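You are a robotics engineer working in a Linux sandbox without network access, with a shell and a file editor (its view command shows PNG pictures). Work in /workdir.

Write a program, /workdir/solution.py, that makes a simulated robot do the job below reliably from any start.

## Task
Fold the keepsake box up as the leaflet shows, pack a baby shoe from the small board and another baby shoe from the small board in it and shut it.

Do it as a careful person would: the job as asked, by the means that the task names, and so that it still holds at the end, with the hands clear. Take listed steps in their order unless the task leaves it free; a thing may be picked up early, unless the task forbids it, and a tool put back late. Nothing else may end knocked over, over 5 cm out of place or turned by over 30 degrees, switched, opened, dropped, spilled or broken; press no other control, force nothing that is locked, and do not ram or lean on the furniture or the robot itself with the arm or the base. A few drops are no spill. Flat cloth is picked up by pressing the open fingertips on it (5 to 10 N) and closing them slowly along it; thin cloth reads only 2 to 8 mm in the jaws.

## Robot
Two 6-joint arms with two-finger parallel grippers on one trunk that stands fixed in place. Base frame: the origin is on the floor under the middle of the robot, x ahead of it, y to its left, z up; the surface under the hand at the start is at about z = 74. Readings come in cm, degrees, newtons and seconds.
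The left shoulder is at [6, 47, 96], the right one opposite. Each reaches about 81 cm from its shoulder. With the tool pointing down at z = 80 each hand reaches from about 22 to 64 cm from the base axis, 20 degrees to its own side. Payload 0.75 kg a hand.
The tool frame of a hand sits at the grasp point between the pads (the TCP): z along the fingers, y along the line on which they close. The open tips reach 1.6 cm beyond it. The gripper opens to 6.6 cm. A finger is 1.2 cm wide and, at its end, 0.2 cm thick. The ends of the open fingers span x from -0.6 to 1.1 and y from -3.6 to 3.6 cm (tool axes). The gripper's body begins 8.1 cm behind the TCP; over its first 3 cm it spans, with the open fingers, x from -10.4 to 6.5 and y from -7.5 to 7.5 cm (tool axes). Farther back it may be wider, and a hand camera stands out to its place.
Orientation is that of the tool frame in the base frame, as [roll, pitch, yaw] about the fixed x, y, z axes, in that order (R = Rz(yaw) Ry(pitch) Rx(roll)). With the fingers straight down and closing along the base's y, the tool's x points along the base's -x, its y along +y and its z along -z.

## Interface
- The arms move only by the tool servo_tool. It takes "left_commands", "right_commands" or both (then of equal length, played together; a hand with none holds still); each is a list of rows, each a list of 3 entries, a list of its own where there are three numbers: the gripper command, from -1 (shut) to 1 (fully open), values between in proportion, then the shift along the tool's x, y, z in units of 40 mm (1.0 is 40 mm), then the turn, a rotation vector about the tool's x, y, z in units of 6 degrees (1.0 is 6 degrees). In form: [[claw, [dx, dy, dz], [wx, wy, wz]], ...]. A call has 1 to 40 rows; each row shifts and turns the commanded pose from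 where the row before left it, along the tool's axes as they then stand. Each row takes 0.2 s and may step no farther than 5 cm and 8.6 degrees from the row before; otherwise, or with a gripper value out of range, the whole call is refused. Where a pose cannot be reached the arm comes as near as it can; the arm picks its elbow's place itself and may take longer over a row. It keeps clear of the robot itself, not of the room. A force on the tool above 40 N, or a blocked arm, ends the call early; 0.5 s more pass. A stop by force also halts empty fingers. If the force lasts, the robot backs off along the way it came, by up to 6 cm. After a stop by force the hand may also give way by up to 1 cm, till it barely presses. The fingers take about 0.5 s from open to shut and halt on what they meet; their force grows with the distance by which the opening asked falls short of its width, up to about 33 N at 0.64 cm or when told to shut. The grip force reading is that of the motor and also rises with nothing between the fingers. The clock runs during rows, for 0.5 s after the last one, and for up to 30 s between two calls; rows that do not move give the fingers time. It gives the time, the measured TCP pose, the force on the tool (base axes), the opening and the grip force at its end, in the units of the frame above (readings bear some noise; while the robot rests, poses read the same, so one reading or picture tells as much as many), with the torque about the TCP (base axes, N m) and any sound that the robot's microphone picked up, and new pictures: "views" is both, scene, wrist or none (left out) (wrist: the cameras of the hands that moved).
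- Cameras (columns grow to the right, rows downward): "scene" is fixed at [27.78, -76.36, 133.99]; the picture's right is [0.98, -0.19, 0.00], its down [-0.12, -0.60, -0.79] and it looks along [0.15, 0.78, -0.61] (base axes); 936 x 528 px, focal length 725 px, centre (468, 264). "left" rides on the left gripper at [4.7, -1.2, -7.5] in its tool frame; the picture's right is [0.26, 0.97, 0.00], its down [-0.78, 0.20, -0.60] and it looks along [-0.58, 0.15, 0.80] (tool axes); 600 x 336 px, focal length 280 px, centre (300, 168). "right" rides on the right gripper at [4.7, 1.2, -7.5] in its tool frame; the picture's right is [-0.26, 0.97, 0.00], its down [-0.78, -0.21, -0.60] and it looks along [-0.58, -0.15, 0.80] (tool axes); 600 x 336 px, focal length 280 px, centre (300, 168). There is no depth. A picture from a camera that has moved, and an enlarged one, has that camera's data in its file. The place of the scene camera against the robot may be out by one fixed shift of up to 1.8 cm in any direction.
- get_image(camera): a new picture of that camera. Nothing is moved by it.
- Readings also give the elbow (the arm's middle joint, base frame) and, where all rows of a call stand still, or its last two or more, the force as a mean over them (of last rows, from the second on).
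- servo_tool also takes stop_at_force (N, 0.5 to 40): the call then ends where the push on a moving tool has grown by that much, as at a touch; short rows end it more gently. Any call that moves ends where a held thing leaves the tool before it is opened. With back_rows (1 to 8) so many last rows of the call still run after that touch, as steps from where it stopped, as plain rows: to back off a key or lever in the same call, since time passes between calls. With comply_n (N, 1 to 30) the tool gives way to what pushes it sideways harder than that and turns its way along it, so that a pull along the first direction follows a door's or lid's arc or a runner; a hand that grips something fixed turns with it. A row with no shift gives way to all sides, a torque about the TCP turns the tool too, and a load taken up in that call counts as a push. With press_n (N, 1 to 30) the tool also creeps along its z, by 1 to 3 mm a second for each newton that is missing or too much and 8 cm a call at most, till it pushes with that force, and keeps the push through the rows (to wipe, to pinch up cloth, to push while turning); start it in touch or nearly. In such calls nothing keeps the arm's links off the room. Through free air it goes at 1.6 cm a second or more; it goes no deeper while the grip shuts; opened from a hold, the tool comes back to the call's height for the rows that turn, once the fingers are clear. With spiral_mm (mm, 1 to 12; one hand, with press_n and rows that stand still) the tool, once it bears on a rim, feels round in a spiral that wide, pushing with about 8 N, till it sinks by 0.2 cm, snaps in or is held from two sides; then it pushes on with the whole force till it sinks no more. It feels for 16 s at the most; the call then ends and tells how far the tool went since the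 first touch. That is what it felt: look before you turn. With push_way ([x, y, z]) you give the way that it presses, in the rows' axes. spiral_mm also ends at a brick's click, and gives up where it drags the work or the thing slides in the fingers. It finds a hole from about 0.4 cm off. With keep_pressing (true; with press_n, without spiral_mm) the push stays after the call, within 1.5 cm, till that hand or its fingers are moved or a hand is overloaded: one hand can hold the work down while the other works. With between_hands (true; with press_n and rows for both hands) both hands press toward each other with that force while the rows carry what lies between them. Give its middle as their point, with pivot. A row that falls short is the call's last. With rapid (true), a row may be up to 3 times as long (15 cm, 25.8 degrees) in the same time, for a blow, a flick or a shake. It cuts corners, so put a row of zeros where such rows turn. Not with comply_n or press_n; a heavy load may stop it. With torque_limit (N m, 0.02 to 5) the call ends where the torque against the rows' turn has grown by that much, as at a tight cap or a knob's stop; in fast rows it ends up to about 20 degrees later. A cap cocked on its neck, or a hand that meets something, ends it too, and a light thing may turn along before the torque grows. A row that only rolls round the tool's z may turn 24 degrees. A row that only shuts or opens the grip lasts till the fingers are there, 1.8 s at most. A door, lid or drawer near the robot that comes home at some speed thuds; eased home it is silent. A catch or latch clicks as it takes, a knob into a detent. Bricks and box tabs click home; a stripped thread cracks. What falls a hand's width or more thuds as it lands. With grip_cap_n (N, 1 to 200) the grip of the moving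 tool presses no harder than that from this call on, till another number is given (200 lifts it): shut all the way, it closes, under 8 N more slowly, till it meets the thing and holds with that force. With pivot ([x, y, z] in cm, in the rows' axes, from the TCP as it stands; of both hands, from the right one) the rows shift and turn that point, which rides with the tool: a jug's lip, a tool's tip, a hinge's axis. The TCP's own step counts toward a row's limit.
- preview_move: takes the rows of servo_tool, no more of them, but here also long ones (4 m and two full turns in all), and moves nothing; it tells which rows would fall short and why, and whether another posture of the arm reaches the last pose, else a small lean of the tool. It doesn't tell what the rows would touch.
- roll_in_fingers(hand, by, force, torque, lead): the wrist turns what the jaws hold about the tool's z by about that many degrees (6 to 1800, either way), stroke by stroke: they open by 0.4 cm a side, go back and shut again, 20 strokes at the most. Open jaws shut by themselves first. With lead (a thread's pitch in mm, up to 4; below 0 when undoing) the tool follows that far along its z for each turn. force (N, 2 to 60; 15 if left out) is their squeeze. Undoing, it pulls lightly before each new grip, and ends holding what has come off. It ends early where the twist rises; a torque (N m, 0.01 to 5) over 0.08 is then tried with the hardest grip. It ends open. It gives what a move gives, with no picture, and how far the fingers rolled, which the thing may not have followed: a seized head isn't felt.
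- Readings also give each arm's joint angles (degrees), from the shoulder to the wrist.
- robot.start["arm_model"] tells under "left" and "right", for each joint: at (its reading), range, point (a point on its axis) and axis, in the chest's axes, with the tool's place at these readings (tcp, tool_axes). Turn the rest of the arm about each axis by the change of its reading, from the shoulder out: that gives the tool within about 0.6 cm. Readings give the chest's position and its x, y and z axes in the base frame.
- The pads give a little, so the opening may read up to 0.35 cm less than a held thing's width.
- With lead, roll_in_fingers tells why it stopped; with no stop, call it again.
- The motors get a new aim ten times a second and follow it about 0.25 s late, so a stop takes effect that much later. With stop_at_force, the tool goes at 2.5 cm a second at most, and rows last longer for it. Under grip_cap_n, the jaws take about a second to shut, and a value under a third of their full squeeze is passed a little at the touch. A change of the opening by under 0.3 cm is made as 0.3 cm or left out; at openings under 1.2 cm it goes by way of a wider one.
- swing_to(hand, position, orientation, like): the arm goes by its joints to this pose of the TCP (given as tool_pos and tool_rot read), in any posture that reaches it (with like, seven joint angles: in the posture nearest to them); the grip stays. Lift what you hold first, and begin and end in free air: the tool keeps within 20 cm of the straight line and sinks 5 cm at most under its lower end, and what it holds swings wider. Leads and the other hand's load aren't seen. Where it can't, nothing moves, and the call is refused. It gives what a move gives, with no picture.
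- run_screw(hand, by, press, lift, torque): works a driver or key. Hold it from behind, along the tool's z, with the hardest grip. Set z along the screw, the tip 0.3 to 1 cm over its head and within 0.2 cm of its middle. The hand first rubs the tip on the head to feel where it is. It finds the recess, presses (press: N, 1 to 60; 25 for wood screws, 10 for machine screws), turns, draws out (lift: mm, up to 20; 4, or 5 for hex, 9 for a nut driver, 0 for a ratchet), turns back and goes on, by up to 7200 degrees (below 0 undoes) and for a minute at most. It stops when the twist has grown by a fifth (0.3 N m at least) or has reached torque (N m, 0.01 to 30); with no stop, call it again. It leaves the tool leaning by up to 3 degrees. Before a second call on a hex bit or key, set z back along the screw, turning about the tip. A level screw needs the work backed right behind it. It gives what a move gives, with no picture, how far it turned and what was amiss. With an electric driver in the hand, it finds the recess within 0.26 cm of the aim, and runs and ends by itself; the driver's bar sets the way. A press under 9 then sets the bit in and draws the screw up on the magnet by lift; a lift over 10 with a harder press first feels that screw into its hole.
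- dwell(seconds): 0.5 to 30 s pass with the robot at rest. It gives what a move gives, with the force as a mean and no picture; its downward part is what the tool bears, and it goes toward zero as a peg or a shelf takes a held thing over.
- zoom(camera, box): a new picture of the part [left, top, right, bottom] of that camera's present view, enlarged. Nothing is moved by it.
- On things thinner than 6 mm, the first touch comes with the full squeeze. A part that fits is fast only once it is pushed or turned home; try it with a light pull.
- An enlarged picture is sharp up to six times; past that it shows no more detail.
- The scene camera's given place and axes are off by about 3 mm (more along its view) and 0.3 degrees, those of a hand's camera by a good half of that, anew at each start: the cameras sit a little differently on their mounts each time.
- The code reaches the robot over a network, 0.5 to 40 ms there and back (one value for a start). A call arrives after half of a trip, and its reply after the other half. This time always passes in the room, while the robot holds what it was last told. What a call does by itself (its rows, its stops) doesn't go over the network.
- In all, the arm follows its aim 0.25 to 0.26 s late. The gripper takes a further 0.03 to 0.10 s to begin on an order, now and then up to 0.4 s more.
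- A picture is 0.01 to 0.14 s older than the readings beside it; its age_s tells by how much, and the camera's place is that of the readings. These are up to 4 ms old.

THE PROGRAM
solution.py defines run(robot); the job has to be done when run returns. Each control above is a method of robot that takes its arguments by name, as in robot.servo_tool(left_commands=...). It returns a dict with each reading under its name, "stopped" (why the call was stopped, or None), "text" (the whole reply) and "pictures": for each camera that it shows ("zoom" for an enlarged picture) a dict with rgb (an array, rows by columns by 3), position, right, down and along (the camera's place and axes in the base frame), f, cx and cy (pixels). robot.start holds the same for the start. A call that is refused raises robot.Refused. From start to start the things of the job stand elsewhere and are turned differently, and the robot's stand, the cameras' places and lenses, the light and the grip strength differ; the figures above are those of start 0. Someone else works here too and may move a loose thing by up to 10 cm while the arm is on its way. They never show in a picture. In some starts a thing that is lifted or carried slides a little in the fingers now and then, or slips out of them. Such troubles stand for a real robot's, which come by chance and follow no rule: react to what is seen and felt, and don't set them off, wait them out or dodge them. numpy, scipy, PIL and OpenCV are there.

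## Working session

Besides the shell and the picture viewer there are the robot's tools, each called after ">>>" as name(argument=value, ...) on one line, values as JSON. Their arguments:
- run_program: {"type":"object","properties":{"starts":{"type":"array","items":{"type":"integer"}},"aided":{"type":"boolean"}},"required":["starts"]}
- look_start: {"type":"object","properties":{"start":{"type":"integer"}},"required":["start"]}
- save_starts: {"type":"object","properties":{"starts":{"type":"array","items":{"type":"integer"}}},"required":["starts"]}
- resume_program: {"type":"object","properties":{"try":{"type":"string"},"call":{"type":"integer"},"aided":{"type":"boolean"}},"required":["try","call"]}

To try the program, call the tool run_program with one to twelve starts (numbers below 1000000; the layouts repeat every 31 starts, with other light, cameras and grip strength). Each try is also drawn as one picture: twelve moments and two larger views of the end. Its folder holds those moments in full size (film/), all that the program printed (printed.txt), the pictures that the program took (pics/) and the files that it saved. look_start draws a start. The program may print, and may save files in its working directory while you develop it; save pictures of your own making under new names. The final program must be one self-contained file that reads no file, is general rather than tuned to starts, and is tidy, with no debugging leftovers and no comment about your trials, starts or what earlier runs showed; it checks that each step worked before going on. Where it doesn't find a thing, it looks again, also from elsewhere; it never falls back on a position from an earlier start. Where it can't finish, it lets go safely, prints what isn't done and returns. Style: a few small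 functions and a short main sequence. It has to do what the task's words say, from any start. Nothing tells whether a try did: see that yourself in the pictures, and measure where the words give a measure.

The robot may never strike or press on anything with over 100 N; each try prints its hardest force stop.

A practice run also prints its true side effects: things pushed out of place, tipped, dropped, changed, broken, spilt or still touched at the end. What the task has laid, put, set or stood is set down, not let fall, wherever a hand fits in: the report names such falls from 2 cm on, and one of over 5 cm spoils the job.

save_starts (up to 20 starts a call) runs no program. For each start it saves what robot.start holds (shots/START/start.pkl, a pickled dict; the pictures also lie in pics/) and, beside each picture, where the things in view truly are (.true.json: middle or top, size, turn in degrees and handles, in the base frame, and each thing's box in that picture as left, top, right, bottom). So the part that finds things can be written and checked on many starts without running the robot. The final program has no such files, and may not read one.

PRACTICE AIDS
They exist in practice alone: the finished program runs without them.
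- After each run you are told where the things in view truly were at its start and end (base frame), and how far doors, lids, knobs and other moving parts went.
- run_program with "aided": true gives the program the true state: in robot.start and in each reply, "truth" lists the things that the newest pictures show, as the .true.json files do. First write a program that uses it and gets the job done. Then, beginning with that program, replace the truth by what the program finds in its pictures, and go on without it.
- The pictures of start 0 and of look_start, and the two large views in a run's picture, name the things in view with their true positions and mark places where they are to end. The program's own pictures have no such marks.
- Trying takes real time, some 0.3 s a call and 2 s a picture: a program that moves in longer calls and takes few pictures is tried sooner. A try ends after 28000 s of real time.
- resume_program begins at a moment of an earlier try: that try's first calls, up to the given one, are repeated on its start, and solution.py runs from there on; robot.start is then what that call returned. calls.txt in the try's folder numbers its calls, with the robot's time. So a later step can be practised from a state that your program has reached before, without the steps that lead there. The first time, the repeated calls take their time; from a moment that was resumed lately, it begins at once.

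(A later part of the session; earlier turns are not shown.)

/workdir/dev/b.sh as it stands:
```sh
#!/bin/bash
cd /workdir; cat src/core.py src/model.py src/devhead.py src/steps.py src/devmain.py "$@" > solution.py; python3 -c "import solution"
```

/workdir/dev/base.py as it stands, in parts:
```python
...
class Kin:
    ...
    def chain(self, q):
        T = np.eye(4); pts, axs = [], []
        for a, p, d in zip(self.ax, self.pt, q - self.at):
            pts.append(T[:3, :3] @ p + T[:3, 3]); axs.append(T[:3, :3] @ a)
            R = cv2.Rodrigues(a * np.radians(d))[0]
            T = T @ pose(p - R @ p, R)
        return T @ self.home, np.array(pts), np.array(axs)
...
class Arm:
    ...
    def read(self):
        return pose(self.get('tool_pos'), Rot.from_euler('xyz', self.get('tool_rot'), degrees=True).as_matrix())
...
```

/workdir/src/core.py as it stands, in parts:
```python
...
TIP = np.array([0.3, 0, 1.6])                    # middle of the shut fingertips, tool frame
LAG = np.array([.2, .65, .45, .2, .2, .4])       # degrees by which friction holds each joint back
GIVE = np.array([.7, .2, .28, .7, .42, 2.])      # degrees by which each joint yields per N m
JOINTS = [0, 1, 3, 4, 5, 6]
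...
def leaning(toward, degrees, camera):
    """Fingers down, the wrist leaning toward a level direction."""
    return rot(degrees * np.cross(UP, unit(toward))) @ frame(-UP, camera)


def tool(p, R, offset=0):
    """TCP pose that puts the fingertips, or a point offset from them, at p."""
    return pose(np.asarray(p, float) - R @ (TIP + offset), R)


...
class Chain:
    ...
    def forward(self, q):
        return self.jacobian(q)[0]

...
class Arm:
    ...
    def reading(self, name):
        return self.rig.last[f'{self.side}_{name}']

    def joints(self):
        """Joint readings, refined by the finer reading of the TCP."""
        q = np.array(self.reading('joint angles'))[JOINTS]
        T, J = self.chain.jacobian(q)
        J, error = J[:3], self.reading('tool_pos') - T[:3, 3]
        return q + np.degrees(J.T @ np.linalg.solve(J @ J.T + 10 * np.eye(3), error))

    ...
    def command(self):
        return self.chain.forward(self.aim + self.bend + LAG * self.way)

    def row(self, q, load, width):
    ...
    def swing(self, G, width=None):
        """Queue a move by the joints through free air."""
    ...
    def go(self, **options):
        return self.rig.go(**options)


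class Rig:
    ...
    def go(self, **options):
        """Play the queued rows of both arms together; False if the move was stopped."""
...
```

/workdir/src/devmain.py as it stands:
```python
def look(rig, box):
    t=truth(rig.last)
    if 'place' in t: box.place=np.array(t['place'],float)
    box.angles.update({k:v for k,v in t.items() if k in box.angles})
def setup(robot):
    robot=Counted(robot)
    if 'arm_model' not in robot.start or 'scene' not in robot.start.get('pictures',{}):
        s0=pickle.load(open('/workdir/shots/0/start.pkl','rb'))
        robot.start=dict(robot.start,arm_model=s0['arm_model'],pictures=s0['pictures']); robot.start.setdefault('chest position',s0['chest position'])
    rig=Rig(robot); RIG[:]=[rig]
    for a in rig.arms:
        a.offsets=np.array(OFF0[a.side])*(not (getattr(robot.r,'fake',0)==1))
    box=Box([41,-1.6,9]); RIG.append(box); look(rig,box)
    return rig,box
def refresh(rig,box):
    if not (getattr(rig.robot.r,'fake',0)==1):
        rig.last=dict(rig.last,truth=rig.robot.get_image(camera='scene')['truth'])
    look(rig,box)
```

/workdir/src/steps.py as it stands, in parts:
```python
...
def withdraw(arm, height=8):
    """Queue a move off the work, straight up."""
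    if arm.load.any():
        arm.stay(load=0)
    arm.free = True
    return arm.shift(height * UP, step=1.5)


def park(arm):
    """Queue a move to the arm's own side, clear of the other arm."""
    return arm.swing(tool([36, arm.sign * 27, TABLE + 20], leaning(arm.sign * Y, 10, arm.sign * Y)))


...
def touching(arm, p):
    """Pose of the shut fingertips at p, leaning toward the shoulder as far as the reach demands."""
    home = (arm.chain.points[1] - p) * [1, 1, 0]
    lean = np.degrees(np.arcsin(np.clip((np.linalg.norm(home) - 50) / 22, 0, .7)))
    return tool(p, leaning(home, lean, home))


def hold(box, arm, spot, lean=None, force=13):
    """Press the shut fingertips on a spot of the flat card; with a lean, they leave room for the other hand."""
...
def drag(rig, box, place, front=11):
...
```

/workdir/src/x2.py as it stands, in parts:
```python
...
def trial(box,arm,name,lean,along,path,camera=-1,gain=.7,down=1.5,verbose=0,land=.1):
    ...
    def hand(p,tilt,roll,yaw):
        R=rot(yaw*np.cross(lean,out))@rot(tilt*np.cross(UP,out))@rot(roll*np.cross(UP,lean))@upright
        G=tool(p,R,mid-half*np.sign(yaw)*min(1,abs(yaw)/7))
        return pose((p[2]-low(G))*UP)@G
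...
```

>>> resume_program(try="runs/027_start0", call=19, aided=true)

```text
start 0: the program ran to its end; ended at 374 s after 246 calls; force stops 0; side effects: keepsake is still touched; picture: runs/028_start0/film.png
truly, at the start (base frame, cm): keepsake box middle [41.0, -1.6, 74.1], turned -171.0 degrees; baby shoe middle [44.2, 27.9, 76.2], turned -68.0 degrees; keepsake box inside top [41.0, -1.8, 74.3], turned -171.0 degrees; baby shoe middle [30.9, 23.5, 76.2], turned -73.0 degrees; keepsake box right side middle [30.2, -3.4, 74.1], turned to -0.0 degrees (shut 90.0, open 0.0); keepsake box right back ear middle [32.0, -14.0, 74.1], turned to 0.0 degrees (shut 90.0, open 0.0); keepsake box back wall middle [42.8, -12.4, 74.1], turned to -0.0 degrees (shut 90.0, open 0.0); keepsake box right front ear middle [28.5, 7.2, 74.1], turned to -0.0 degrees (shut 90.0, open 0.0); keepsake box right lid wing middle [34.9, -24.6, 74.1], turned to 0.0 degrees (shut 90.0, open 0.0); keepsake box lid middle [44.5, -22.6, 74.1], turned to 0.0 degrees (shut 90.0, open 0.0); keepsake box front wall middle [39.2, 9.2, 74.1], turned to -0.0 degrees (shut 90.0, open 0.0); keepsake box left side middle [51.8, 0.2, 74.1], turned to -0.0 degrees (shut 90.0, open 0.0); keepsake box left back ear middle [53.5, -10.4, 74.1], turned to 0.0 degrees (shut 90.0, open 0.0); keepsake box wall top middle [38.7, 12.2, 74.1], turned to -0.0 degrees (shut 90.0, open 0.0); small board middle [37.5, 25.8, 74.2], turned -71.0 degrees; keepsake box inner wall middle [38.2, 15.2, 74.1], turned to -0.0 degrees (shut 90.0, open 0.0)
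truly, at the end (base frame, cm): keepsake box middle [35.5, -9.2, 74.1], turned 179.0 degrees; baby shoe middle [44.2, 27.9, 76.2], turned -68.0 degrees; keepsake box inside top [35.5, -9.3, 74.3], turned 179.0 degrees; baby shoe middle [30.9, 23.5, 76.2], turned -73.0 degrees; keepsake box left side middle [46.4, -9.3, 74.1], turned to 0.0 degrees (shut 90.0, open 0.0); keepsake box front wall middle [35.6, 1.8, 74.1], turned to 0.0 degrees (shut 90.0, open 0.0); keepsake box left back ear middle [46.3, -20.0, 74.2], turned to 0.1 degrees (shut 90.0, open 0.0); keepsake box wall top middle [35.7, 4.9, 74.2], turned to 0.7 degrees (shut 90.0, open 0.0); keepsake box right side middle [24.6, -9.0, 74.2], turned to 0.1 degrees (shut 90.0, open 0.0); keepsake box left front ear middle [46.5, 1.5, 74.2], turned to 0.1 degrees (shut 90.0, open 0.0); keepsake box back wall middle [35.4, -20.1, 74.1], turned to 0.0 degrees (shut 90.0, open 0.0); keepsake box right front ear middle [24.7, 1.7, 74.2], turned to 0.0 degrees (shut 90.0, open 0.0); keepsake box inner wall middle [35.7, 7.9, 74.2], turned to -0.0 degrees (shut 90.0, open 0.0); keepsake box right back ear middle [24.5, -19.8, 74.2], turned to 0.0 degrees (shut 90.0, open 0.0); keepsake box left lid wing middle [45.1, -30.9, 74.2], turned to 0.1 degrees (shut 90.0, open 0.0); keepsake box lid middle [35.3, -30.5, 74.2], turned to -0.0 degrees (shut 90.0, open 0.0)
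truly, parts that move: keepsake box right side turns from 90 (shut) to 0 (open) degrees: -0 at the start, -0 to 0.1 on the way, 0.1 at the end; keepsake box right back ear turns from 90 (shut) to 0 (open) degrees: 0 at the start, 0 to 0 on the way, 0 at the end; keepsake box back wall turns from 90 (shut) to 0 (open) degrees: -0 at the start, -0.1 to -0 on the way, 0 at the end; keepsake box right front ear turns from 90 (shut) to 0 (open) degrees: -0 at the start, -0 to 0.1 on the way, 0 at the end; keepsake box right lid wing turns from 90 (shut) to 0 (open) degrees: 0 at the start, 0 to 0.3 on the way, 0.3 at the end; keepsake box lid turns from 90 (shut) to 0 (open) degrees: 0 at the start, 0 to 0.1 on the way, -0 at the end; keepsake box front wall turns from 90 (shut) to 0 (open) degrees: -0 at the start, -0.1 to -0 on the way, 0 at the end; keepsake box left side turns from 90 (shut) to 0 (open) degrees: -0 at the start, -0 to 10.7 on the way, 0 at the end
{} z0=0.15 Fz6 [1 o-0 r9]|[-1 o10 r7][1 o16 r8][10 o26 r7][11 o32 r2][18 o36 r2][21 o44 r-1]|[18 o46 r-9][6 o43 r-15][6 o33 r-4]|[59 o16 r-5][55 o16 r-7][62 o15 r-7]| end0.3
{} z0=0.16 Fz3 [17 o3 r3]|[0 o10 r4][11 o18 r2][11 o27 r1][14 o35 r-3][21 o41 r-5][31 o-31 r-38]|[30 o-30 r-94][30 o-30 r-89][31 o-31 r-76]|[33 o-33 r-114][36 o-36 r-138][51 o-51 r-133]| end0.0
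{} z0=0.16 Fz3 [19 o-0 r9]|[2 o10 r10][12 o15 r12][12 o27 r8][17 o32 r5][15 o38 r6][23 o45 r2]|[18 o46 r-6][8 o42 r-12][7 o27 r1]|[51 o18 r-2][65 o15 r-5][64 o15 r-6]| end0.1
{'push': 9} z0=0.24 Fz0 [1 o9 r-18][24 o-24 r-156][25 o-25 r-180][63 o-63 r-224] end0.0
{'push': 9} z0=0.15 Fz1 [16 o2 r-1][33 o46 r-14][4 o46 r-17][56 o47 r-30] end0.4
{'t0': 3} z0=0.13 Fz3 [-1 o4 r3][23 o55 r-3][37 o3 r-4][58 o1 r-4] end0.5
{'t0': 3} z0=0.10 Fz8 [1 o5 r2][34 o50 r-6][31 o10 r-5][58 o6 r-10] end0.4
{'t0': 14, 't1': 17, 'y0': 24} z0=0.16 Fz6 [2 o2 r17][17 o47 r5][33 o-33 r-83][57 o-57 r-133] end0.0
{'t0': 14, 't1': 17, 'y0': 24} z0=0.15 Fz10 [5 o-4 r16][59 o-59 r-116][30 o-30 r-83][35 o-35 r-123] end0.0
{'h': 0.05} z0=0.13 Fz3 [3 o-2 r6][14 o45 r-2][6 o7 r-0][57 o9 r-9] end0.5
{'h': 0.05} z0=0.16 Fz3 [-0 o4 r4][20 o54 r-2][4 o36 r-5][47 o34 r-19] end0.3
{'r1': 33} z0=0.13 Fz6 [6 o1 r2][36 o-36 r-87][34 o-34 r-83][57 o-57 r-135] end0.0
{'r1': 33} z0=0.14 Fz4 [1 o0 r2][33 o-33 r-83][33 o-33 r-71][41 o-41 r-124] end0.0
{'y0': 28} z0=0.13 Fz8 [4 o-2 r12][37 o-37 r-73][34 o-34 r-62][35 o-35 r-112] end0.0
{'y0': 28} z0=0.22 Fz1 [2 o8 r17][25 o-25 r-68][28 o-28 r-87][61 o-61 r-135] end0.0
[35.5 -9.2 -1. ]
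```

```bash
cd /workdir; cat > src/x3.py <<'E'
def run(robot):
    rig,box=setup(robot); left,right=rig.arms; D=[]; rng=np.random.default_rng(1)
    for k in range(4):
        P={right:[(46,-12),(30,-10),(38,-38),(44,-25)][k],left:[(30,16),(44,22),(36,18),(30,30)][k]}
        for a in rig.arms: a.free=True; a.swing(tool([*P[a],84],leaning(a.sign*Y,12,a.sign*Y)),3)
        rig.go()
        q0={a:a.aim.copy() for a in rig.arms}
        for a in rig.arms: a.free=False
        v={a:rng.choice([-1,1],6) for a in rig.arms}
        for i in range(30):
            for a in rig.arms:
                flip=(rng.random(6)<.22); v[a]=np.where(flip,-v[a],v[a]); v[a]=np.where(np.abs(a.aim-q0[a])>4,-np.sign(a.aim-q0[a]),v[a])
                q=a.aim+v[a]*rng.uniform(.1,1.3,6)
                a.row((a.aim+q)/2+a.offsets,np.zeros(3),3); a.row(q+a.offsets,np.zeros(3),3)
            rig.go()
            for a in rig.arms: D.append((a.side,k,a.aim.copy(),a.way.copy(),a.joints(),a.aim+LAG*a.way,a.reading('ft_force')))
    pickle.dump(D,open('d.pkl','wb'))
E
dev/b.sh src/x3.py
```

```text
(no output)
```

>>> run_program(starts=[0,7])

```text
start 0: the program ran to its end; ended at 123 s after 124 calls; force stops 0; side effects: none; picture: runs/029_start0/film.png
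truly, at the start (base frame, cm): keepsake box middle [41.0, -1.6, 74.1], turned -171.0 degrees; baby shoe middle [44.2, 27.9, 76.2], turned -68.0 degrees; keepsake box inside top [41.0, -1.8, 74.3], turned -171.0 degrees; baby shoe middle [30.9, 23.5, 76.2], turned -73.0 degrees; keepsake box right side middle [30.2, -3.4, 74.1], turned to -0.0 degrees (shut 90.0, open 0.0); keepsake box right back ear middle [32.0, -14.0, 74.1], turned to 0.0 degrees (shut 90.0, open 0.0); keepsake box back wall middle [42.8, -12.4, 74.1], turned to -0.0 degrees (shut 90.0, open 0.0); keepsake box right front ear middle [28.5, 7.2, 74.1], turned to -0.0 degrees (shut 90.0, open 0.0); keepsake box right lid wing middle [34.9, -24.6, 74.1], turned to 0.0 degrees (shut 90.0, open 0.0); keepsake box lid middle [44.5, -22.6, 74.1], turned to 0.0 degrees (shut 90.0, open 0.0); keepsake box front wall middle [39.2, 9.2, 74.1], turned to -0.0 degrees (shut 90.0, open 0.0); keepsake box left side middle [51.8, 0.2, 74.1], turned to -0.0 degrees (shut 90.0, open 0.0); keepsake box left back ear middle [53.5, -10.4, 74.1], turned to 0.0 degrees (shut 90.0, open 0.0); keepsake box wall top middle [38.7, 12.2, 74.1], turned to -0.0 degrees (shut 90.0, open 0.0); small board middle [37.5, 25.8, 74.2], turned -71.0 degrees; keepsake box inner wall middle [38.2, 15.2, 74.1], turned to -0.0 degrees (shut 90.0, open 0.0)
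truly, at the end (base frame, cm): keepsake box middle [41.0, -1.6, 74.1], turned -171.0 degrees; baby shoe middle [44.2, 27.9, 76.2], turned -68.0 degrees; keepsake box inside top [41.0, -1.8, 74.3], turned -171.0 degrees; baby shoe middle [30.9, 23.5, 76.2], turned -73.0 degrees; keepsake box lid middle [44.5, -22.6, 74.1], turned to 0.0 degrees (shut 90.0, open 0.0); keepsake box lid flap middle [46.1, -32.4, 74.1], turned to 0.0 degrees (shut 90.0, open 0.0); keepsake box right lid wing middle [34.9, -24.6, 74.1], turned to 0.0 degrees (shut 90.0, open 0.0); small board middle [37.5, 25.8, 74.2], turned -71.0 degrees; keepsake box left lid wing middle [54.2, -21.3, 74.1], turned to 0.0 degrees (shut 90.0, open 0.0); keepsake box back wall middle [42.8, -12.4, 74.1], turned to -0.0 degrees (shut 90.0, open 0.0); keepsake box right back ear middle [32.0, -14.0, 74.1], turned to 0.0 degrees (shut 90.0, open 0.0); keepsake box inner wall middle [38.2, 15.2, 74.1], turned to -0.0 degrees (shut 90.0, open 0.0); keepsake box left back ear middle [53.5, -10.4, 74.1], turned to 0.0 degrees (shut 90.0, open 0.0); keepsake box wall top middle [38.7, 12.2, 74.1], turned to -0.0 degrees (shut 90.0, open 0.0); keepsake box front wall middle [39.2, 9.2, 74.1], turned to -0.0 degrees (shut 90.0, open 0.0); keepsake box right front ear middle [28.5, 7.2, 74.1], turned to -0.0 degrees (shut 90.0, open 0.0)
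truly, parts that move: keepsake box right side turns from 90 (shut) to 0 (open) degrees: -0 at the start, -0 to -0 on the way, -0 at the end; keepsake box right back ear turns from 90 (shut) to 0 (open) degrees: 0 at the start, 0 to 0 on the way, 0 at the end; keepsake box back wall turns from 90 (shut) to 0 (open) degrees: -0 at the start, -0 to -0 on the way, -0 at the end; keepsake box right front ear turns from 90 (shut) to 0 (open) degrees: -0 at the start, -0 to -0 on the way, -0 at the end; keepsake box right lid wing turns from 90 (shut) to 0 (open) degrees: 0 at the start, 0 to 0 on the way, 0 at the end; keepsake box lid turns from 90 (shut) to 0 (open) degrees: 0 at the start, 0 to 0 on the way, 0 at the end; keepsake box front wall turns from 90 (shut) to 0 (open) degrees: -0 at the start, -0 to -0 on the way, -0 at the end; keepsake box left side turns from 90 (shut) to 0 (open) degrees: -0 at the start, -0 to -0 on the way, -0 at the end

start 7: the program ran to its end; ended at 124 s after 124 calls; force stops 0; side effects: none; picture: runs/029_start7/film.png
truly, at the start (base frame, cm): keepsake box middle [47.9, -0.9, 74.1], turned -175.0 degrees; baby shoe middle [54.5, 28.0, 76.2], turned 98.0 degrees; keepsake box inside top [47.9, -1.0, 74.3], turned -175.0 degrees; baby shoe middle [40.7, 25.6, 76.2], turned 103.0 degrees; red network plug middle [41.3, -64.6, 75.8], turned 0.0 degrees; black power plug middle [36.5, -69.3, 75.8], turned 0.0 degrees; small board middle [47.6, 26.8, 74.2], turned 100.0 degrees; keepsake box inner wall middle [46.4, 16.1, 74.1], turned to -0.0 degrees (shut 90.0, open 0.0); keepsake box right front ear middle [36.1, 8.9, 74.1], turned to -0.0 degrees (shut 90.0, open 0.0); keepsake box wall top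 middle [46.7, 13.1, 74.1], turned to -0.0 degrees (shut 90.0, open 0.0); network board middle [40.8, -91.0, 76.6], turned -90.0 degrees; keepsake box front wall middle [47.0, 10.0, 74.1], turned to -0.0 degrees (shut 90.0, open 0.0); keepsake box left front ear middle [57.8, 10.8, 74.1], turned to -0.0 degrees (shut 90.0, open 0.0); keepsake box lid flap middle [50.7, -32.0, 74.1], turned to 0.0 degrees (shut 90.0, open 0.0); keepsake box right side middle [37.1, -1.8, 74.1], turned to -0.0 degrees (shut 90.0, open 0.0)
truly, at the end (base frame, cm): keepsake box middle [47.9, -0.9, 74.1], turned -175.0 degrees; baby shoe middle [54.5, 28.0, 76.2], turned 98.0 degrees; keepsake box inside top [47.9, -1.0, 74.3], turned -175.0 degrees; baby shoe middle [40.7, 25.6, 76.2], turned 103.0 degrees; keepsake box right lid wing middle [40.1, -23.3, 74.1], turned to 0.0 degrees (shut 90.0, open 0.0); keepsake box lid middle [49.8, -22.1, 74.1], turned to 0.0 degrees (shut 90.0, open 0.0); keepsake box lid flap middle [50.7, -32.0, 74.1], turned to 0.0 degrees (shut 90.0, open 0.0); keepsake box right back ear middle [38.0, -12.6, 74.1], turned to 0.0 degrees (shut 90.0, open 0.0); keepsake box back wall middle [48.9, -11.8, 74.1], turned to -0.0 degrees (shut 90.0, open 0.0); small board middle [47.6, 26.8, 74.2], turned 100.0 degrees; keepsake box left lid wing middle [59.6, -21.6, 74.1], turned to 0.0 degrees (shut 90.0, open 0.0); keepsake box inner wall middle [46.4, 16.1, 74.1], turned to -0.0 degrees (shut 90.0, open 0.0); keepsake box right front ear middle [36.1, 8.9, 74.1], turned to -0.0 degrees (shut 90.0, open 0.0); keepsake box left back ear middle [59.7, -10.6, 74.1], turned to 0.0 degrees (shut 90.0, open 0.0); keepsake box wall top middle [46.7, 13.1, 74.1],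 turned to -0.0 degrees (shut 90.0, open 0.0); keepsake box right side middle [37.1, -1.8, 74.1], turned to -0.0 degrees (shut 90.0, open 0.0)
truly, parts that move: keepsake box inner wall turns from 90 (shut) to 0 (open) degrees: -0 at the start, -0 to -0 on the way, -0 at the end; keepsake box right front ear turns from 90 (shut) to 0 (open) degrees: -0 at the start, -0 to -0 on the way, -0 at the end; keepsake box wall top turns from 90 (shut) to 0 (open) degrees: -0 at the start, -0 to -0 on the way, -0 at the end; keepsake box front wall turns from 90 (shut) to 0 (open) degrees: -0 at the start, -0 to -0 on the way, -0 at the end; keepsake box left front ear turns from 90 (shut) to 0 (open) degrees: -0 at the start, -0 to -0 on the way, -0 at the end; keepsake box lid flap turns from 90 (shut) to 0 (open) degrees: 0 at the start, 0 to 0 on the way, 0 at the end; keepsake box right side turns from 90 (shut) to 0 (open) degrees: -0 at the start, -0 to -0 on the way, -0 at the end; keepsake box back wall turns from 90 (shut) to 0 (open) degrees: -0 at the start, -0 to -0 on the way, -0 at the end
```

```bash
cd /workdir; cat > tmp/f1.py <<'E'
import pickle,numpy as np,cv2
np.set_printoptions(precision=2,suppress=True,linewidth=200)
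im=np.full((900,1500,3),255,'u1')
for si,s in enumerate((0,7)):
  D=pickle.load(open(f'runs/029_start{s}/d.pkl','rb'))
  for side in('left','right'):
    for k in range(4):
        d=[x for x in D if x[0]==side and x[1]==k]
        way=np.array([x[3] for x in d]); q=np.array([x[4] for x in d]); c=np.array([x[5] for x in d]); aim=np.array([x[2] for x in d])
        e=c-q; out=[];res=[]
        for j in range(6):
            dq=np.r_[0,np.diff(q[:,j])]; m=np.abs(dq)>.12
            A=np.c_[np.ones(m.sum()),np.sign(dq[m])]; p=np.linalg.lstsq(A,e[m,j],rcond=None)[0]; out.append(p[1]); res.append(np.std(e[m,j]-A@p))
            if si==0 and side=='right' and k<3:
                for i in range(1,30):
                    for arr,col in((aim,(0,160,0)),(q,(0,0,255)),(c,(255,0,0))):
                        f=lambda i:(int(k*500+i*16),int(75+150*j-(arr[i,j]-arr[:,j].mean()+(arr is q)*0)*13))
                        cv2.line(im,f(i-1),f(i),col,1,cv2.LINE_AA)
        print(s,side,k,q.mean(0).round(),np.array(out),np.array(res))
cv2.imwrite('tmp/a.png',im)
E
python3 tmp/f1.py
```

```text
0 left 0 [ 47.  12. 119.  10.  43. -50.] [0.21 0.58 0.43 0.12 0.11 0.21] [0.1  0.1  0.13 0.2  0.18 0.23]
0 left 1 [ 28.  22.  98.  14.  57. -71.] [0.21 0.67 0.42 0.14 0.08 0.31] [0.09 0.12 0.19 0.14 0.17 0.18]
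0 left 2 [ 39.  19. 108.  12.  46. -59.] [0.23 0.66 0.36 0.1  0.11 0.27] [0.09 0.11 0.15 0.2  0.15 0.24]
0 left 3 [ 28.  -3. 135.  17.  45. -74.] [0.27 0.43 0.34 0.2  0.12 0.18] [0.16 0.16 0.12 0.19 0.19 0.28]
0 right 0 [ 41.  38.  73.   9.  62. -57.] [0.22 0.78 0.33 0.17 0.03 0.29] [0.08 0.13 0.19 0.16 0.17 0.16]
0 right 1 [ 54.  22. 102.   8.  45. -40.] [0.27 0.62 0.31 0.08 0.05 0.23] [0.1  0.1  0.15 0.18 0.16 0.22]
0 right 2 [  8.   6. 124.  18.  49. -92.] [0.23 0.55 0.29 0.12 0.09 0.3 ] [0.11 0.14 0.17 0.17 0.18 0.23]
0 right 3 [ 27.  24. 101.  10.  53. -67.] [0.24 0.67 0.4  0.14 0.09 0.3 ] [0.08 0.12 0.15 0.16 0.15 0.2 ]
7 left 0 [ 47.  12. 119.  11.  43. -50.] [0.28 0.6  0.44 0.15 0.07 0.27] [0.13 0.15 0.2  0.16 0.18 0.3 ]
7 left 1 [ 28.  22.  98.  14.  58. -71.] [0.26 0.66 0.47 0.17 0.02 0.25] [0.14 0.14 0.19 0.18 0.14 0.27]
7 left 2 [ 38.  19. 108.  12.  46. -60.] [0.26 0.63 0.41 0.14 0.15 0.27] [0.16 0.12 0.18 0.21 0.19 0.23]
7 left 3 [ 28.  -3. 136.  17.  45. -74.] [0.22 0.49 0.46 0.19 0.15 0.22] [0.13 0.16 0.15 0.18 0.18 0.22]
7 right 0 [ 41.  39.  73.   8.  62. -57.] [0.24 0.77 0.51 0.11 0.11 0.3 ] [0.1  0.18 0.21 0.15 0.19 0.18]
7 right 1 [ 54.  22. 102.   7.  44. -40.] [0.28 0.69 0.44 0.19 0.11 0.2 ] [0.1  0.1  0.21 0.15 0.22 0.16]
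7 right 2 [  9.   5. 124.  18.  48. -92.] [0.29 0.52 0.46 0.15 0.13 0.27] [0.14 0.16 0.17 0.17 0.16 0.19]
7 right 3 [ 27.  24. 100.  10.  54. -67.] [0.27 0.64 0.49 0.13 0.18 0.19] [0.11 0.12 0.23 0.15 0.2  0.19]
```

```bash
cd /workdir; python3 - <<'E'
s=open('src/core.py').read()
s=s.replace("LAG = np.array([.2, .65, .45, .2, .2, .4])       # degrees by which friction holds each joint back\n","LAG = np.array([.25, .48, .41, .14, .1, .25])    # degrees by which friction holds each joint back\n")
s=s.replace("""        return self.chain.forward(self.aim + self.bend + LAG * self.way)""","""        lag = LAG + [0, .008 * self.aim[1], 0, 0, 0, 0]
        return self.chain.forward(self.aim + self.bend + lag * self.way)""")
open('src/core.py','w').write(s)
s=open('src/x2.py').read()
s=s.replace("G=tool(p,R,mid-half*np.sign(yaw)*min(1,abs(yaw)/7))","G=tool(p,R,mid)")
a=s.index('def P(')
s=s[:a]+'''def P(t0=4,y0=14,r1=24,t1=10,y1=-9,push=6,h=.06,r0=0,n0=1,t2=16,n=5,r2=4):
    return [(0,t0,r0,y0,push,0),(h,t0,r0,y0,push,n0),(h,t0,r1,y0,push,n),(h,t1,r1,y1,push,2),(h,t1,r2,y1,push,n-1),(h,t1,r2,y0,push,2),(h,t2,r1,y0,push,n-1),(.2,t2,r1,0,push,2)]
def run(robot):
    rig,box=setup(robot); left,right=rig.arms
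    for kw,k2 in [({},dict(verbose=1))]*2+[({},{})]*2+[(dict(push=8),{})]*2+[(dict(push=4.5),{})]*2+[(dict(h=.0),{})]*2+[(dict(h=.12),{})]*2+[(dict(y0=9),{})]*2+[(dict(r1=18),{})]*2:
        print(kw,end=' '); trial(box,right,'far wall',-Y,2,P(**kw),**k2)
    print(box.place)
'''
open('src/x2.py','w').write(s)
E
dev/b.sh src/x2.py
```

```text
(no output)
```

>>> resume_program(try="runs/027_start0", call=19, aided=true)

```text
start 0: the program ran to its end; ended at 533 s after 382 calls; force stops 0; side effects: keepsake is still touched; picture: runs/030_start0/film.png
truly, at the start (base frame, cm): keepsake box middle [41.0, -1.6, 74.1], turned -171.0 degrees; baby shoe middle [44.2, 27.9, 76.2], turned -68.0 degrees; keepsake box inside top [41.0, -1.8, 74.3], turned -171.0 degrees; baby shoe middle [30.9, 23.5, 76.2], turned -73.0 degrees; keepsake box right side middle [30.2, -3.4, 74.1], turned to -0.0 degrees (shut 90.0, open 0.0); keepsake box right back ear middle [32.0, -14.0, 74.1], turned to 0.0 degrees (shut 90.0, open 0.0); keepsake box back wall middle [42.8, -12.4, 74.1], turned to -0.0 degrees (shut 90.0, open 0.0); keepsake box right front ear middle [28.5, 7.2, 74.1], turned to -0.0 degrees (shut 90.0, open 0.0); keepsake box right lid wing middle [34.9, -24.6, 74.1], turned to 0.0 degrees (shut 90.0, open 0.0); keepsake box lid middle [44.5, -22.6, 74.1], turned to 0.0 degrees (shut 90.0, open 0.0); keepsake box front wall middle [39.2, 9.2, 74.1], turned to -0.0 degrees (shut 90.0, open 0.0); keepsake box left side middle [51.8, 0.2, 74.1], turned to -0.0 degrees (shut 90.0, open 0.0); keepsake box left back ear middle [53.5, -10.4, 74.1], turned to 0.0 degrees (shut 90.0, open 0.0); keepsake box wall top middle [38.7, 12.2, 74.1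], turned to -0.0 degrees (shut 90.0, open 0.0); small board middle [37.5, 25.8, 74.2], turned -71.0 degrees; keepsake box inner wall middle [38.2, 15.2, 74.1], turned to -0.0 degrees (shut 90.0, open 0.0)
truly, at the end (base frame, cm): keepsake box middle [35.4, -9.2, 74.1], turned 179.0 degrees; baby shoe middle [44.2, 27.9, 76.2], turned -68.0 degrees; keepsake box inside top [35.4, -9.4, 74.3], turned 179.0 degrees; baby shoe middle [30.9, 23.5, 76.2], turned -73.0 degrees; keepsake box left side middle [46.3, -9.4, 74.1], turned to 0.0 degrees (shut 90.0, open 0.0); keepsake box front wall middle [35.6, 1.7, 74.1], turned to 0.0 degrees (shut 90.0, open 0.0); keepsake box left back ear middle [46.2, -20.1, 74.2], turned to 0.1 degrees (shut 90.0, open 0.0); keepsake box wall top middle [35.6, 4.8, 74.2], turned to 0.6 degrees (shut 90.0, open 0.0); keepsake box right side middle [24.5, -9.0, 74.2], turned to 0.1 degrees (shut 90.0, open 0.0); keepsake box left front ear middle [46.5, 1.4, 74.2], turned to 0.1 degrees (shut 90.0, open 0.0); keepsake box back wall middle [35.3, -20.1, 74.1], turned to 0.0 degrees (shut 90.0, open 0.0); keepsake box right front ear middle [24.7, 1.7, 74.2], turned to 0.0 degrees (shut 90.0, open 0.0); keepsake box inner wall middle [35.7, 7.9, 74.2], turned to -0.0 degrees (shut 90.0, open 0.0); keepsake box right back ear middle [24.4, -19.8, 74.2], turned to 0.0 degrees (shut 90.0, open 0.0); keepsake box left lid wing middle [44.9, -31.0, 74.2], turned to 0.1 degrees (shut 90.0, open 0.0); keepsake box lid middle [35.1, -30.5, 74.2], turned to -0.0 degrees (shut 90.0, open 0.0)
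truly, parts that move: keepsake box right side turns from 90 (shut) to 0 (open) degrees: -0 at the start, -0 to 0.1 on the way, 0.1 at the end; keepsake box right back ear turns from 90 (shut) to 0 (open) degrees: 0 at the start, 0 to 0 on the way, 0 at the end; keepsake box back wall turns from 90 (shut) to 0 (open) degrees: -0 at the start, -0 to -0 on the way, 0 at the end; keepsake box right front ear turns from 90 (shut) to 0 (open) degrees: -0 at the start, -0 to 0.1 on the way, 0 at the end; keepsake box right lid wing turns from 90 (shut) to 0 (open) degrees: 0 at the start, 0 to 0.3 on the way, 0.1 at the end; keepsake box lid turns from 90 (shut) to 0 (open) degrees: 0 at the start, 0 to 0 on the way, -0 at the end; keepsake box front wall turns from 90 (shut) to 0 (open) degrees: -0 at the start, -0 to -0 on the way, 0 at the end; keepsake box left side turns from 90 (shut) to 0 (open) degrees: -0 at the start, -0 to 11.3 on the way, 0 at the end
{} z0=0.12 Fz7 [4 o-3 r6]|[8 o6 r3][5 o16 r3][4 o25 r3][4 o35 r-1][6 o41 r-3]|[5 o40 r-12][6 o38 r-6]|[7 o37 r-4][5 o39 r-8][5 o39 r-7][5 o39 r-9]|[2 o40 r-16][4 o38 r-6]|[6 o44 r-5][15 o53 r-12][8 o54 r-7][7 o54 r-8]|[9 o50 r-17][12 o46 r-21]| end1.2
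{} z0=0.11 Fz12 [1 o9 r-3]|[1 o18 r-5][2 o28 r-7][6 o36 r-7][4 o46 r-10][3 o55 r-13]|[6 o53 r-22][9 o51 r-21]|[6 o54 r-20][6 o54 r-23][6 o51 r-23][2 o53 r-21]|[6 o48 r-34][6 o48 r-23]|[7 o52 r-23][10 o58 r-28][8 o63 r-23][11 o59 r-23]|[10 o56 r-29][10 o51 r-33]| end1.0
{} z0=0.09 Fz8 [2 o6 r-2][8 o47 r-7][9 o46 r-13][6 o47 r-16][5 o47 r-13][9 o54 r-14][10 o46 r-27] end1.1
{} z0=0.09 Fz13 [5 o-5 r8][11 o38 r2][10 o-9 r2][6 o-5 r-1][5 o-4 r5][14 o-14 r-14][13 o-13 r-6] end0.1
{'push': 8} z0=0.13 Fz10 [-0 o0 r2][6 o45 r-5][6 o44 r-13][3 o47 r-15][2 o47 r-11][8 o76 r-26][9 o75 r-37] end1.1
{'push': 8} z0=0.12 Fz8 [1 o6 r0][10 o49 r-8][5 o53 r-22][2 o54 r-22][2 o53 r-15][10 o76 r-32][9 o75 r-44] end1.3
{'push': 4.5} z0=0.12 Fz9 [2 o2 r8][6 o49 r-2][6 o39 r-4][4 o41 r-7][3 o39 r-6][9 o62 r-9][9 o57 r-22] end1.1
{'push': 4.5} z0=0.11 Fz10 [10 o-1 r2][7 o42 r-3][9 o36 r-7][5 o38 r-9][5 o36 r-6][9 o51 r-6][11 o40 r-18] end1.3
{'h': 0.0} z0=0.14 Fz8 [-2 o2 r2][5 o42 r-2][5 o9 r-4][2 o12 r-6][3 o13 r-3][8 o-8 r-15][7 o-7 r-10] end0.0
{'h': 0.0} z0=0.11 Fz12 [3 o-3 r1][6 o42 r-5][7 o36 r-11][6 o36 r-15][4 o37 r-8][8 o51 r-8][12 o-7 r-13] end0.5
{'h': 0.12} z0=0.09 Fz10 [4 o-0 r5][10 o41 r-4][10 o38 r-7][6 o43 r-11][8 o40 r-6][12 o71 r-20][12 o72 r-32] end1.2
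{'h': 0.12} z0=0.11 Fz9 [15 o9 r1][14 o52 r-7][7 o53 r-14][4 o56 r-18][7 o52 r-14][9 o83 r-33][26 o82 r-43] end1.2
{'y0': 9} z0=0.10 Fz8 [3 o-3 r4][8 o41 r-2][7 o42 r-6][4 o43 r-7][7 o39 r-10][11 o66 r-18][10 o58 r-20] end1.0
{'y0': 9} z0=0.10 Fz7 [2 o-1 r0][8 o44 r-6][10 o40 r-5][5 o45 r-9][7 o41 r-11][12 o72 r-24][13 o67 r-27] end1.2
{'r1': 18} z0=0.10 Fz9 [4 o-4 r5][6 o30 r-0][8 o28 r-7][5 o32 r-10][6 o31 r-4][10 o35 r-2][11 o28 r-16] end1.3
{'r1': 18} z0=0.11 Fz10 [1 o-1 r1][3 o34 r-6][5 o32 r-13][5 o34 r-13][5 o33 r-10][11 o49 r-14][9 o50 r-29] end1.1
[35.4 -9.2 -1. ]
```

```bash
cd /workdir; python3 - <<'E'
s=open('src/x2.py').read()
a=s.index('def P(')
s=s[:a]+'''def P(t0=4,y0=11,r1=24,t1=10,y1=-9,push=8,h=.11,r0=0,n0=1,t2=14,n=5,r2=4):
    return [(0,t0,r0,y0,push,0),(.06,t0,r0,y0,push,n0),(h,t0,r1,y0,push,n),(h,t1,r1,y1,push,2),(h,t1,r2,y1,push,n-1),(h,t1,r2,y0,push,2),(h,t2,r1,y0,push,n-1),(.25,t2,r1,0,push,2)]
def run(robot):
    rig,box=setup(robot); left,right=rig.arms
    for kw,k2 in [({},{})]*5+[(dict(push=10),{})]*4:
        print(kw,end=' '); trial(box,right,'far wall',-Y,2,P(**kw),**k2)
    print(box.place)
    park(right); withdraw(left).go(); look(rig,box)
    drag(rig,box,[41,-9.5,-12]); hold(box,right,(1,-2),30).go(); look(rig,box)
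    for kw,k2 in [({},{})]*5+[(dict(push=10),{})]*4:
        print(kw,end=' '); trial(box,left,'near wall',Y,2,P(**kw),**k2)
    print(box.place)
'''
open('src/x2.py','w').write(s)
s=open('src/steps.py').read()
s=s.replace("(np.linalg.norm(home) - 50) / 22, 0, .7","(np.linalg.norm(home) - 46) / 22, 0, .7")
open('src/steps.py','w').write(s)
E
dev/b.sh src/x2.py
```

```text
(no output)
```

>>> resume_program(try="runs/027_start0", call=19, aided=true)

```text
start 0: the program ran to its end; ended at 633 s after 441 calls; force stops 0; side effects: keepsake is still touched; picture: runs/031_start0/film.png
truly, at the start (base frame, cm): keepsake box middle [41.0, -1.6, 74.1], turned -171.0 degrees; baby shoe middle [44.2, 27.9, 76.2], turned -68.0 degrees; keepsake box inside top [41.0, -1.8, 74.3], turned -171.0 degrees; baby shoe middle [30.9, 23.5, 76.2], turned -73.0 degrees; keepsake box right side middle [30.2, -3.4, 74.1], turned to -0.0 degrees (shut 90.0, open 0.0); keepsake box right back ear middle [32.0, -14.0, 74.1], turned to 0.0 degrees (shut 90.0, open 0.0); keepsake box back wall middle [42.8, -12.4, 74.1], turned to -0.0 degrees (shut 90.0, open 0.0); keepsake box right front ear middle [28.5, 7.2, 74.1], turned to -0.0 degrees (shut 90.0, open 0.0); keepsake box right lid wing middle [34.9, -24.6, 74.1], turned to 0.0 degrees (shut 90.0, open 0.0); keepsake box lid middle [44.5, -22.6, 74.1], turned to 0.0 degrees (shut 90.0, open 0.0); keepsake box front wall middle [39.2, 9.2, 74.1], turned to -0.0 degrees (shut 90.0, open 0.0); keepsake box left side middle [51.8, 0.2, 74.1], turned to -0.0 degrees (shut 90.0, open 0.0); keepsake box left back ear middle [53.5, -10.4, 74.1], turned to 0.0 degrees (shut 90.0, open 0.0); keepsake box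 wall top middle [38.7, 12.2, 74.1], turned to -0.0 degrees (shut 90.0, open 0.0); small board middle [37.5, 25.8, 74.2], turned -71.0 degrees; keepsake box inner wall middle [38.2, 15.2, 74.1], turned to -0.0 degrees (shut 90.0, open 0.0)
truly, at the end (base frame, cm): keepsake box middle [42.3, -10.2, 74.1], turned 161.0 degrees; baby shoe middle [44.2, 27.9, 76.2], turned -68.0 degrees; keepsake box inside top [42.3, -10.4, 74.3], turned 161.0 degrees; baby shoe middle [30.9, 23.5, 76.2], turned -73.0 degrees; keepsake box right side middle [32.0, -6.6, 74.1], turned to 0.0 degrees (shut 90.0, open 0.0); keepsake box back wall middle [38.8, -20.5, 74.2], turned to 0.1 degrees (shut 90.0, open 0.0); keepsake box right front ear middle [35.5, 3.5, 74.2], turned to 0.1 degrees (shut 90.0, open 0.0); keepsake box left side middle [52.6, -13.7, 74.2], turned to 0.1 degrees (shut 90.0, open 0.0); keepsake box left back ear middle [49.1, -23.9, 74.2], turned to 0.1 degrees (shut 90.0, open 0.0); keepsake box front wall middle [45.9, 0.1, 74.2], turned to 0.2 degrees (shut 90.0, open 0.0); keepsake box right back ear middle [28.5, -16.8, 74.2], turned to 0.2 degrees (shut 90.0, open 0.0); keepsake box wall top middle [46.9, 3.1, 74.2], turned to 0.6 degrees (shut 90.0, open 0.0); keepsake box left front ear middle [56.1, -3.6, 74.2], turned to 0.2 degrees (shut 90.0, open 0.0); keepsake box inner wall middle [47.9, 5.9, 74.2], turned to -0.0 degrees (shut 90.0, open 0.0); keepsake box lid middle [35.4, -30.4, 74.2], turned to -0.1 degrees (shut 90.0, open 0.0); keepsake box left lid wing middle [44.6, -33.9, 74.2], turned to 0.1 degrees (shut 90.0, open 0.0)
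truly, parts that move: keepsake box right side turns from 90 (shut) to 0 (open) degrees: -0 at the start, -0 to 12.1 on the way, 0 at the end; keepsake box right back ear turns from 90 (shut) to 0 (open) degrees: 0 at the start, 0 to 0.2 on the way, 0.2 at the end; keepsake box back wall turns from 90 (shut) to 0 (open) degrees: -0 at the start, -0.2 to 0.1 on the way, 0.1 at the end; keepsake box right front ear turns from 90 (shut) to 0 (open) degrees: -0 at the start, -0 to 0.1 on the way, 0.1 at the end; keepsake box right lid wing turns from 90 (shut) to 0 (open) degrees: 0 at the start, 0 to 0.6 on the way, 0.4 at the end; keepsake box lid turns from 90 (shut) to 0 (open) degrees: 0 at the start, -0.2 to 0.1 on the way, -0.1 at the end; keepsake box front wall turns from 90 (shut) to 0 (open) degrees: -0 at the start, -0.1 to 0.2 on the way, 0.2 at the end; keepsake box left side turns from 90 (shut) to 0 (open) degrees: -0 at the start, -0 to 11.2 on the way, 0.1 at the end
{} z0=0.12 Fz8 [2 o-1 r1][10 o41 r-7][7 o42 r-12][3 o46 r-14][5 o44 r-14][27 o77 r-32][22 o78 r-41] end1.1
{} z0=0.11 Fz9 [1 o-1 r-2][6 o42 r-11][15 o41 r-17][5 o46 r-21][6 o45 r-21][16 o78 r-39][12 o77 r-46] end0.9
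{} z0=0.11 Fz7 [2 o-2 r-4][7 o42 r-15][7 o42 r-21][6 o43 r-25][6 o44 r-22][10 o78 r-41][21 o76 r-50] end0.9
{} z0=0.10 Fz14 [2 o-2 r5][9 o40 r-3][6 o43 r-11][6 o43 r-17][6 o43 r-16][15 o76 r-34][18 o77 r-40] end1.2
{} z0=0.10 Fz10 [1 o-1 r3][7 o40 r-7][8 o41 r-11][5 o45 r-17][6 o43 r-14][10 o77 r-32][21 o79 r-44] end1.3
{'push': 10} z0=0.12 Fz9 [1 o-1 r0][15 o43 r-7][6 o43 r-14][4 o46 r-19][4 o46 r-20][16 o81 r-37][21 o78 r-46] end1.2
{'push': 10} z0=0.09 Fz12 [3 o-2 r-3][5 o43 r-12][11 o38 r-18][5 o46 r-22][8 o43 r-21][11 o79 r-35][22 o77 r-46] end1.1
{'push': 10} z0=0.11 Fz9 [1 o7 r-3][8 o50 r-16][7 o50 r-23][6 o52 r-30][4 o55 r-29][13 o86 r-46][19 o89 r-55] end1.0
{'push': 10} z0=0.09 Fz10 [2 o-2 r3][8 o40 r-7][7 o42 r-14][5 o46 r-16][6 o46 r-15][12 o77 r-34][17 o79 r-42] end0.9
[35.  -9.3 -3. ]
#223 slid  top=1 [40.4, -9.5, -10.0]
{} z0=-0.01 Fz13 [23 o-2 r-6][7 o40 r-12][6 o39 r-13][6 o42 r-25][2 o45 r-22][16 o67 r-35][24 o63 r-42] end1.1
{} z0=-0.01 Fz10 [17 o-1 r4][17 o39 r-2][8 o39 r-3][11 o45 r-15][5 o46 r-12][19 o76 r-28][26 o74 r-38] end1.0
{} z0=0.01 Fz5 [5 o1 r4][6 o46 r-2][12 o44 r-5][12 o51 r-24][6 o50 r-18][15 o77 r-34][29 o78 r-45] end0.9
{} z0=-0.01 Fz12 [27 o-1 r2][6 o41 r-2][8 o39 r-6][3 o46 r-17][8 o46 r-13][18 o74 r-27][30 o72 r-36] end1.1
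{} z0=-0.01 Fz11 [5 o-0 r7][13 o43 r2][8 o39 r1][11 o45 r-12][5 o46 r-9][20 o76 r-22][25 o79 r-30] end1.1
{'push': 10} z0=-0.01 Fz11 [18 o-1 r0][10 o45 r-7][15 o41 r-15][4 o49 r-60][6 o46 r-53][17 o80 r-66][37 o79 r-80] end0.9
{'push': 10} z0=-0.00 Fz9 [10 o-1 r5][19 o44 r-2][14 o39 r-9][4 o48 r-39][5 o48 r-31][18 o79 r-48][35 o80 r-61] end1.2
{'push': 10} z0=0.00 Fz8 [16 o-1 r7][8 o44 r3][8 o42 r0][12 o49 r-30][6 o48 r-24][22 o80 r-42][37 o79 r-51] end1.0
{'push': 10} z0=0.00 Fz7 [31 o-3 r3][3 o43 r-1][5 o44 r-10][6 o49 r-22][3 o48 r-19][15 o80 r-34][26 o81 r-41] end1.0
[ 42.3 -10.2 -19. ]
```

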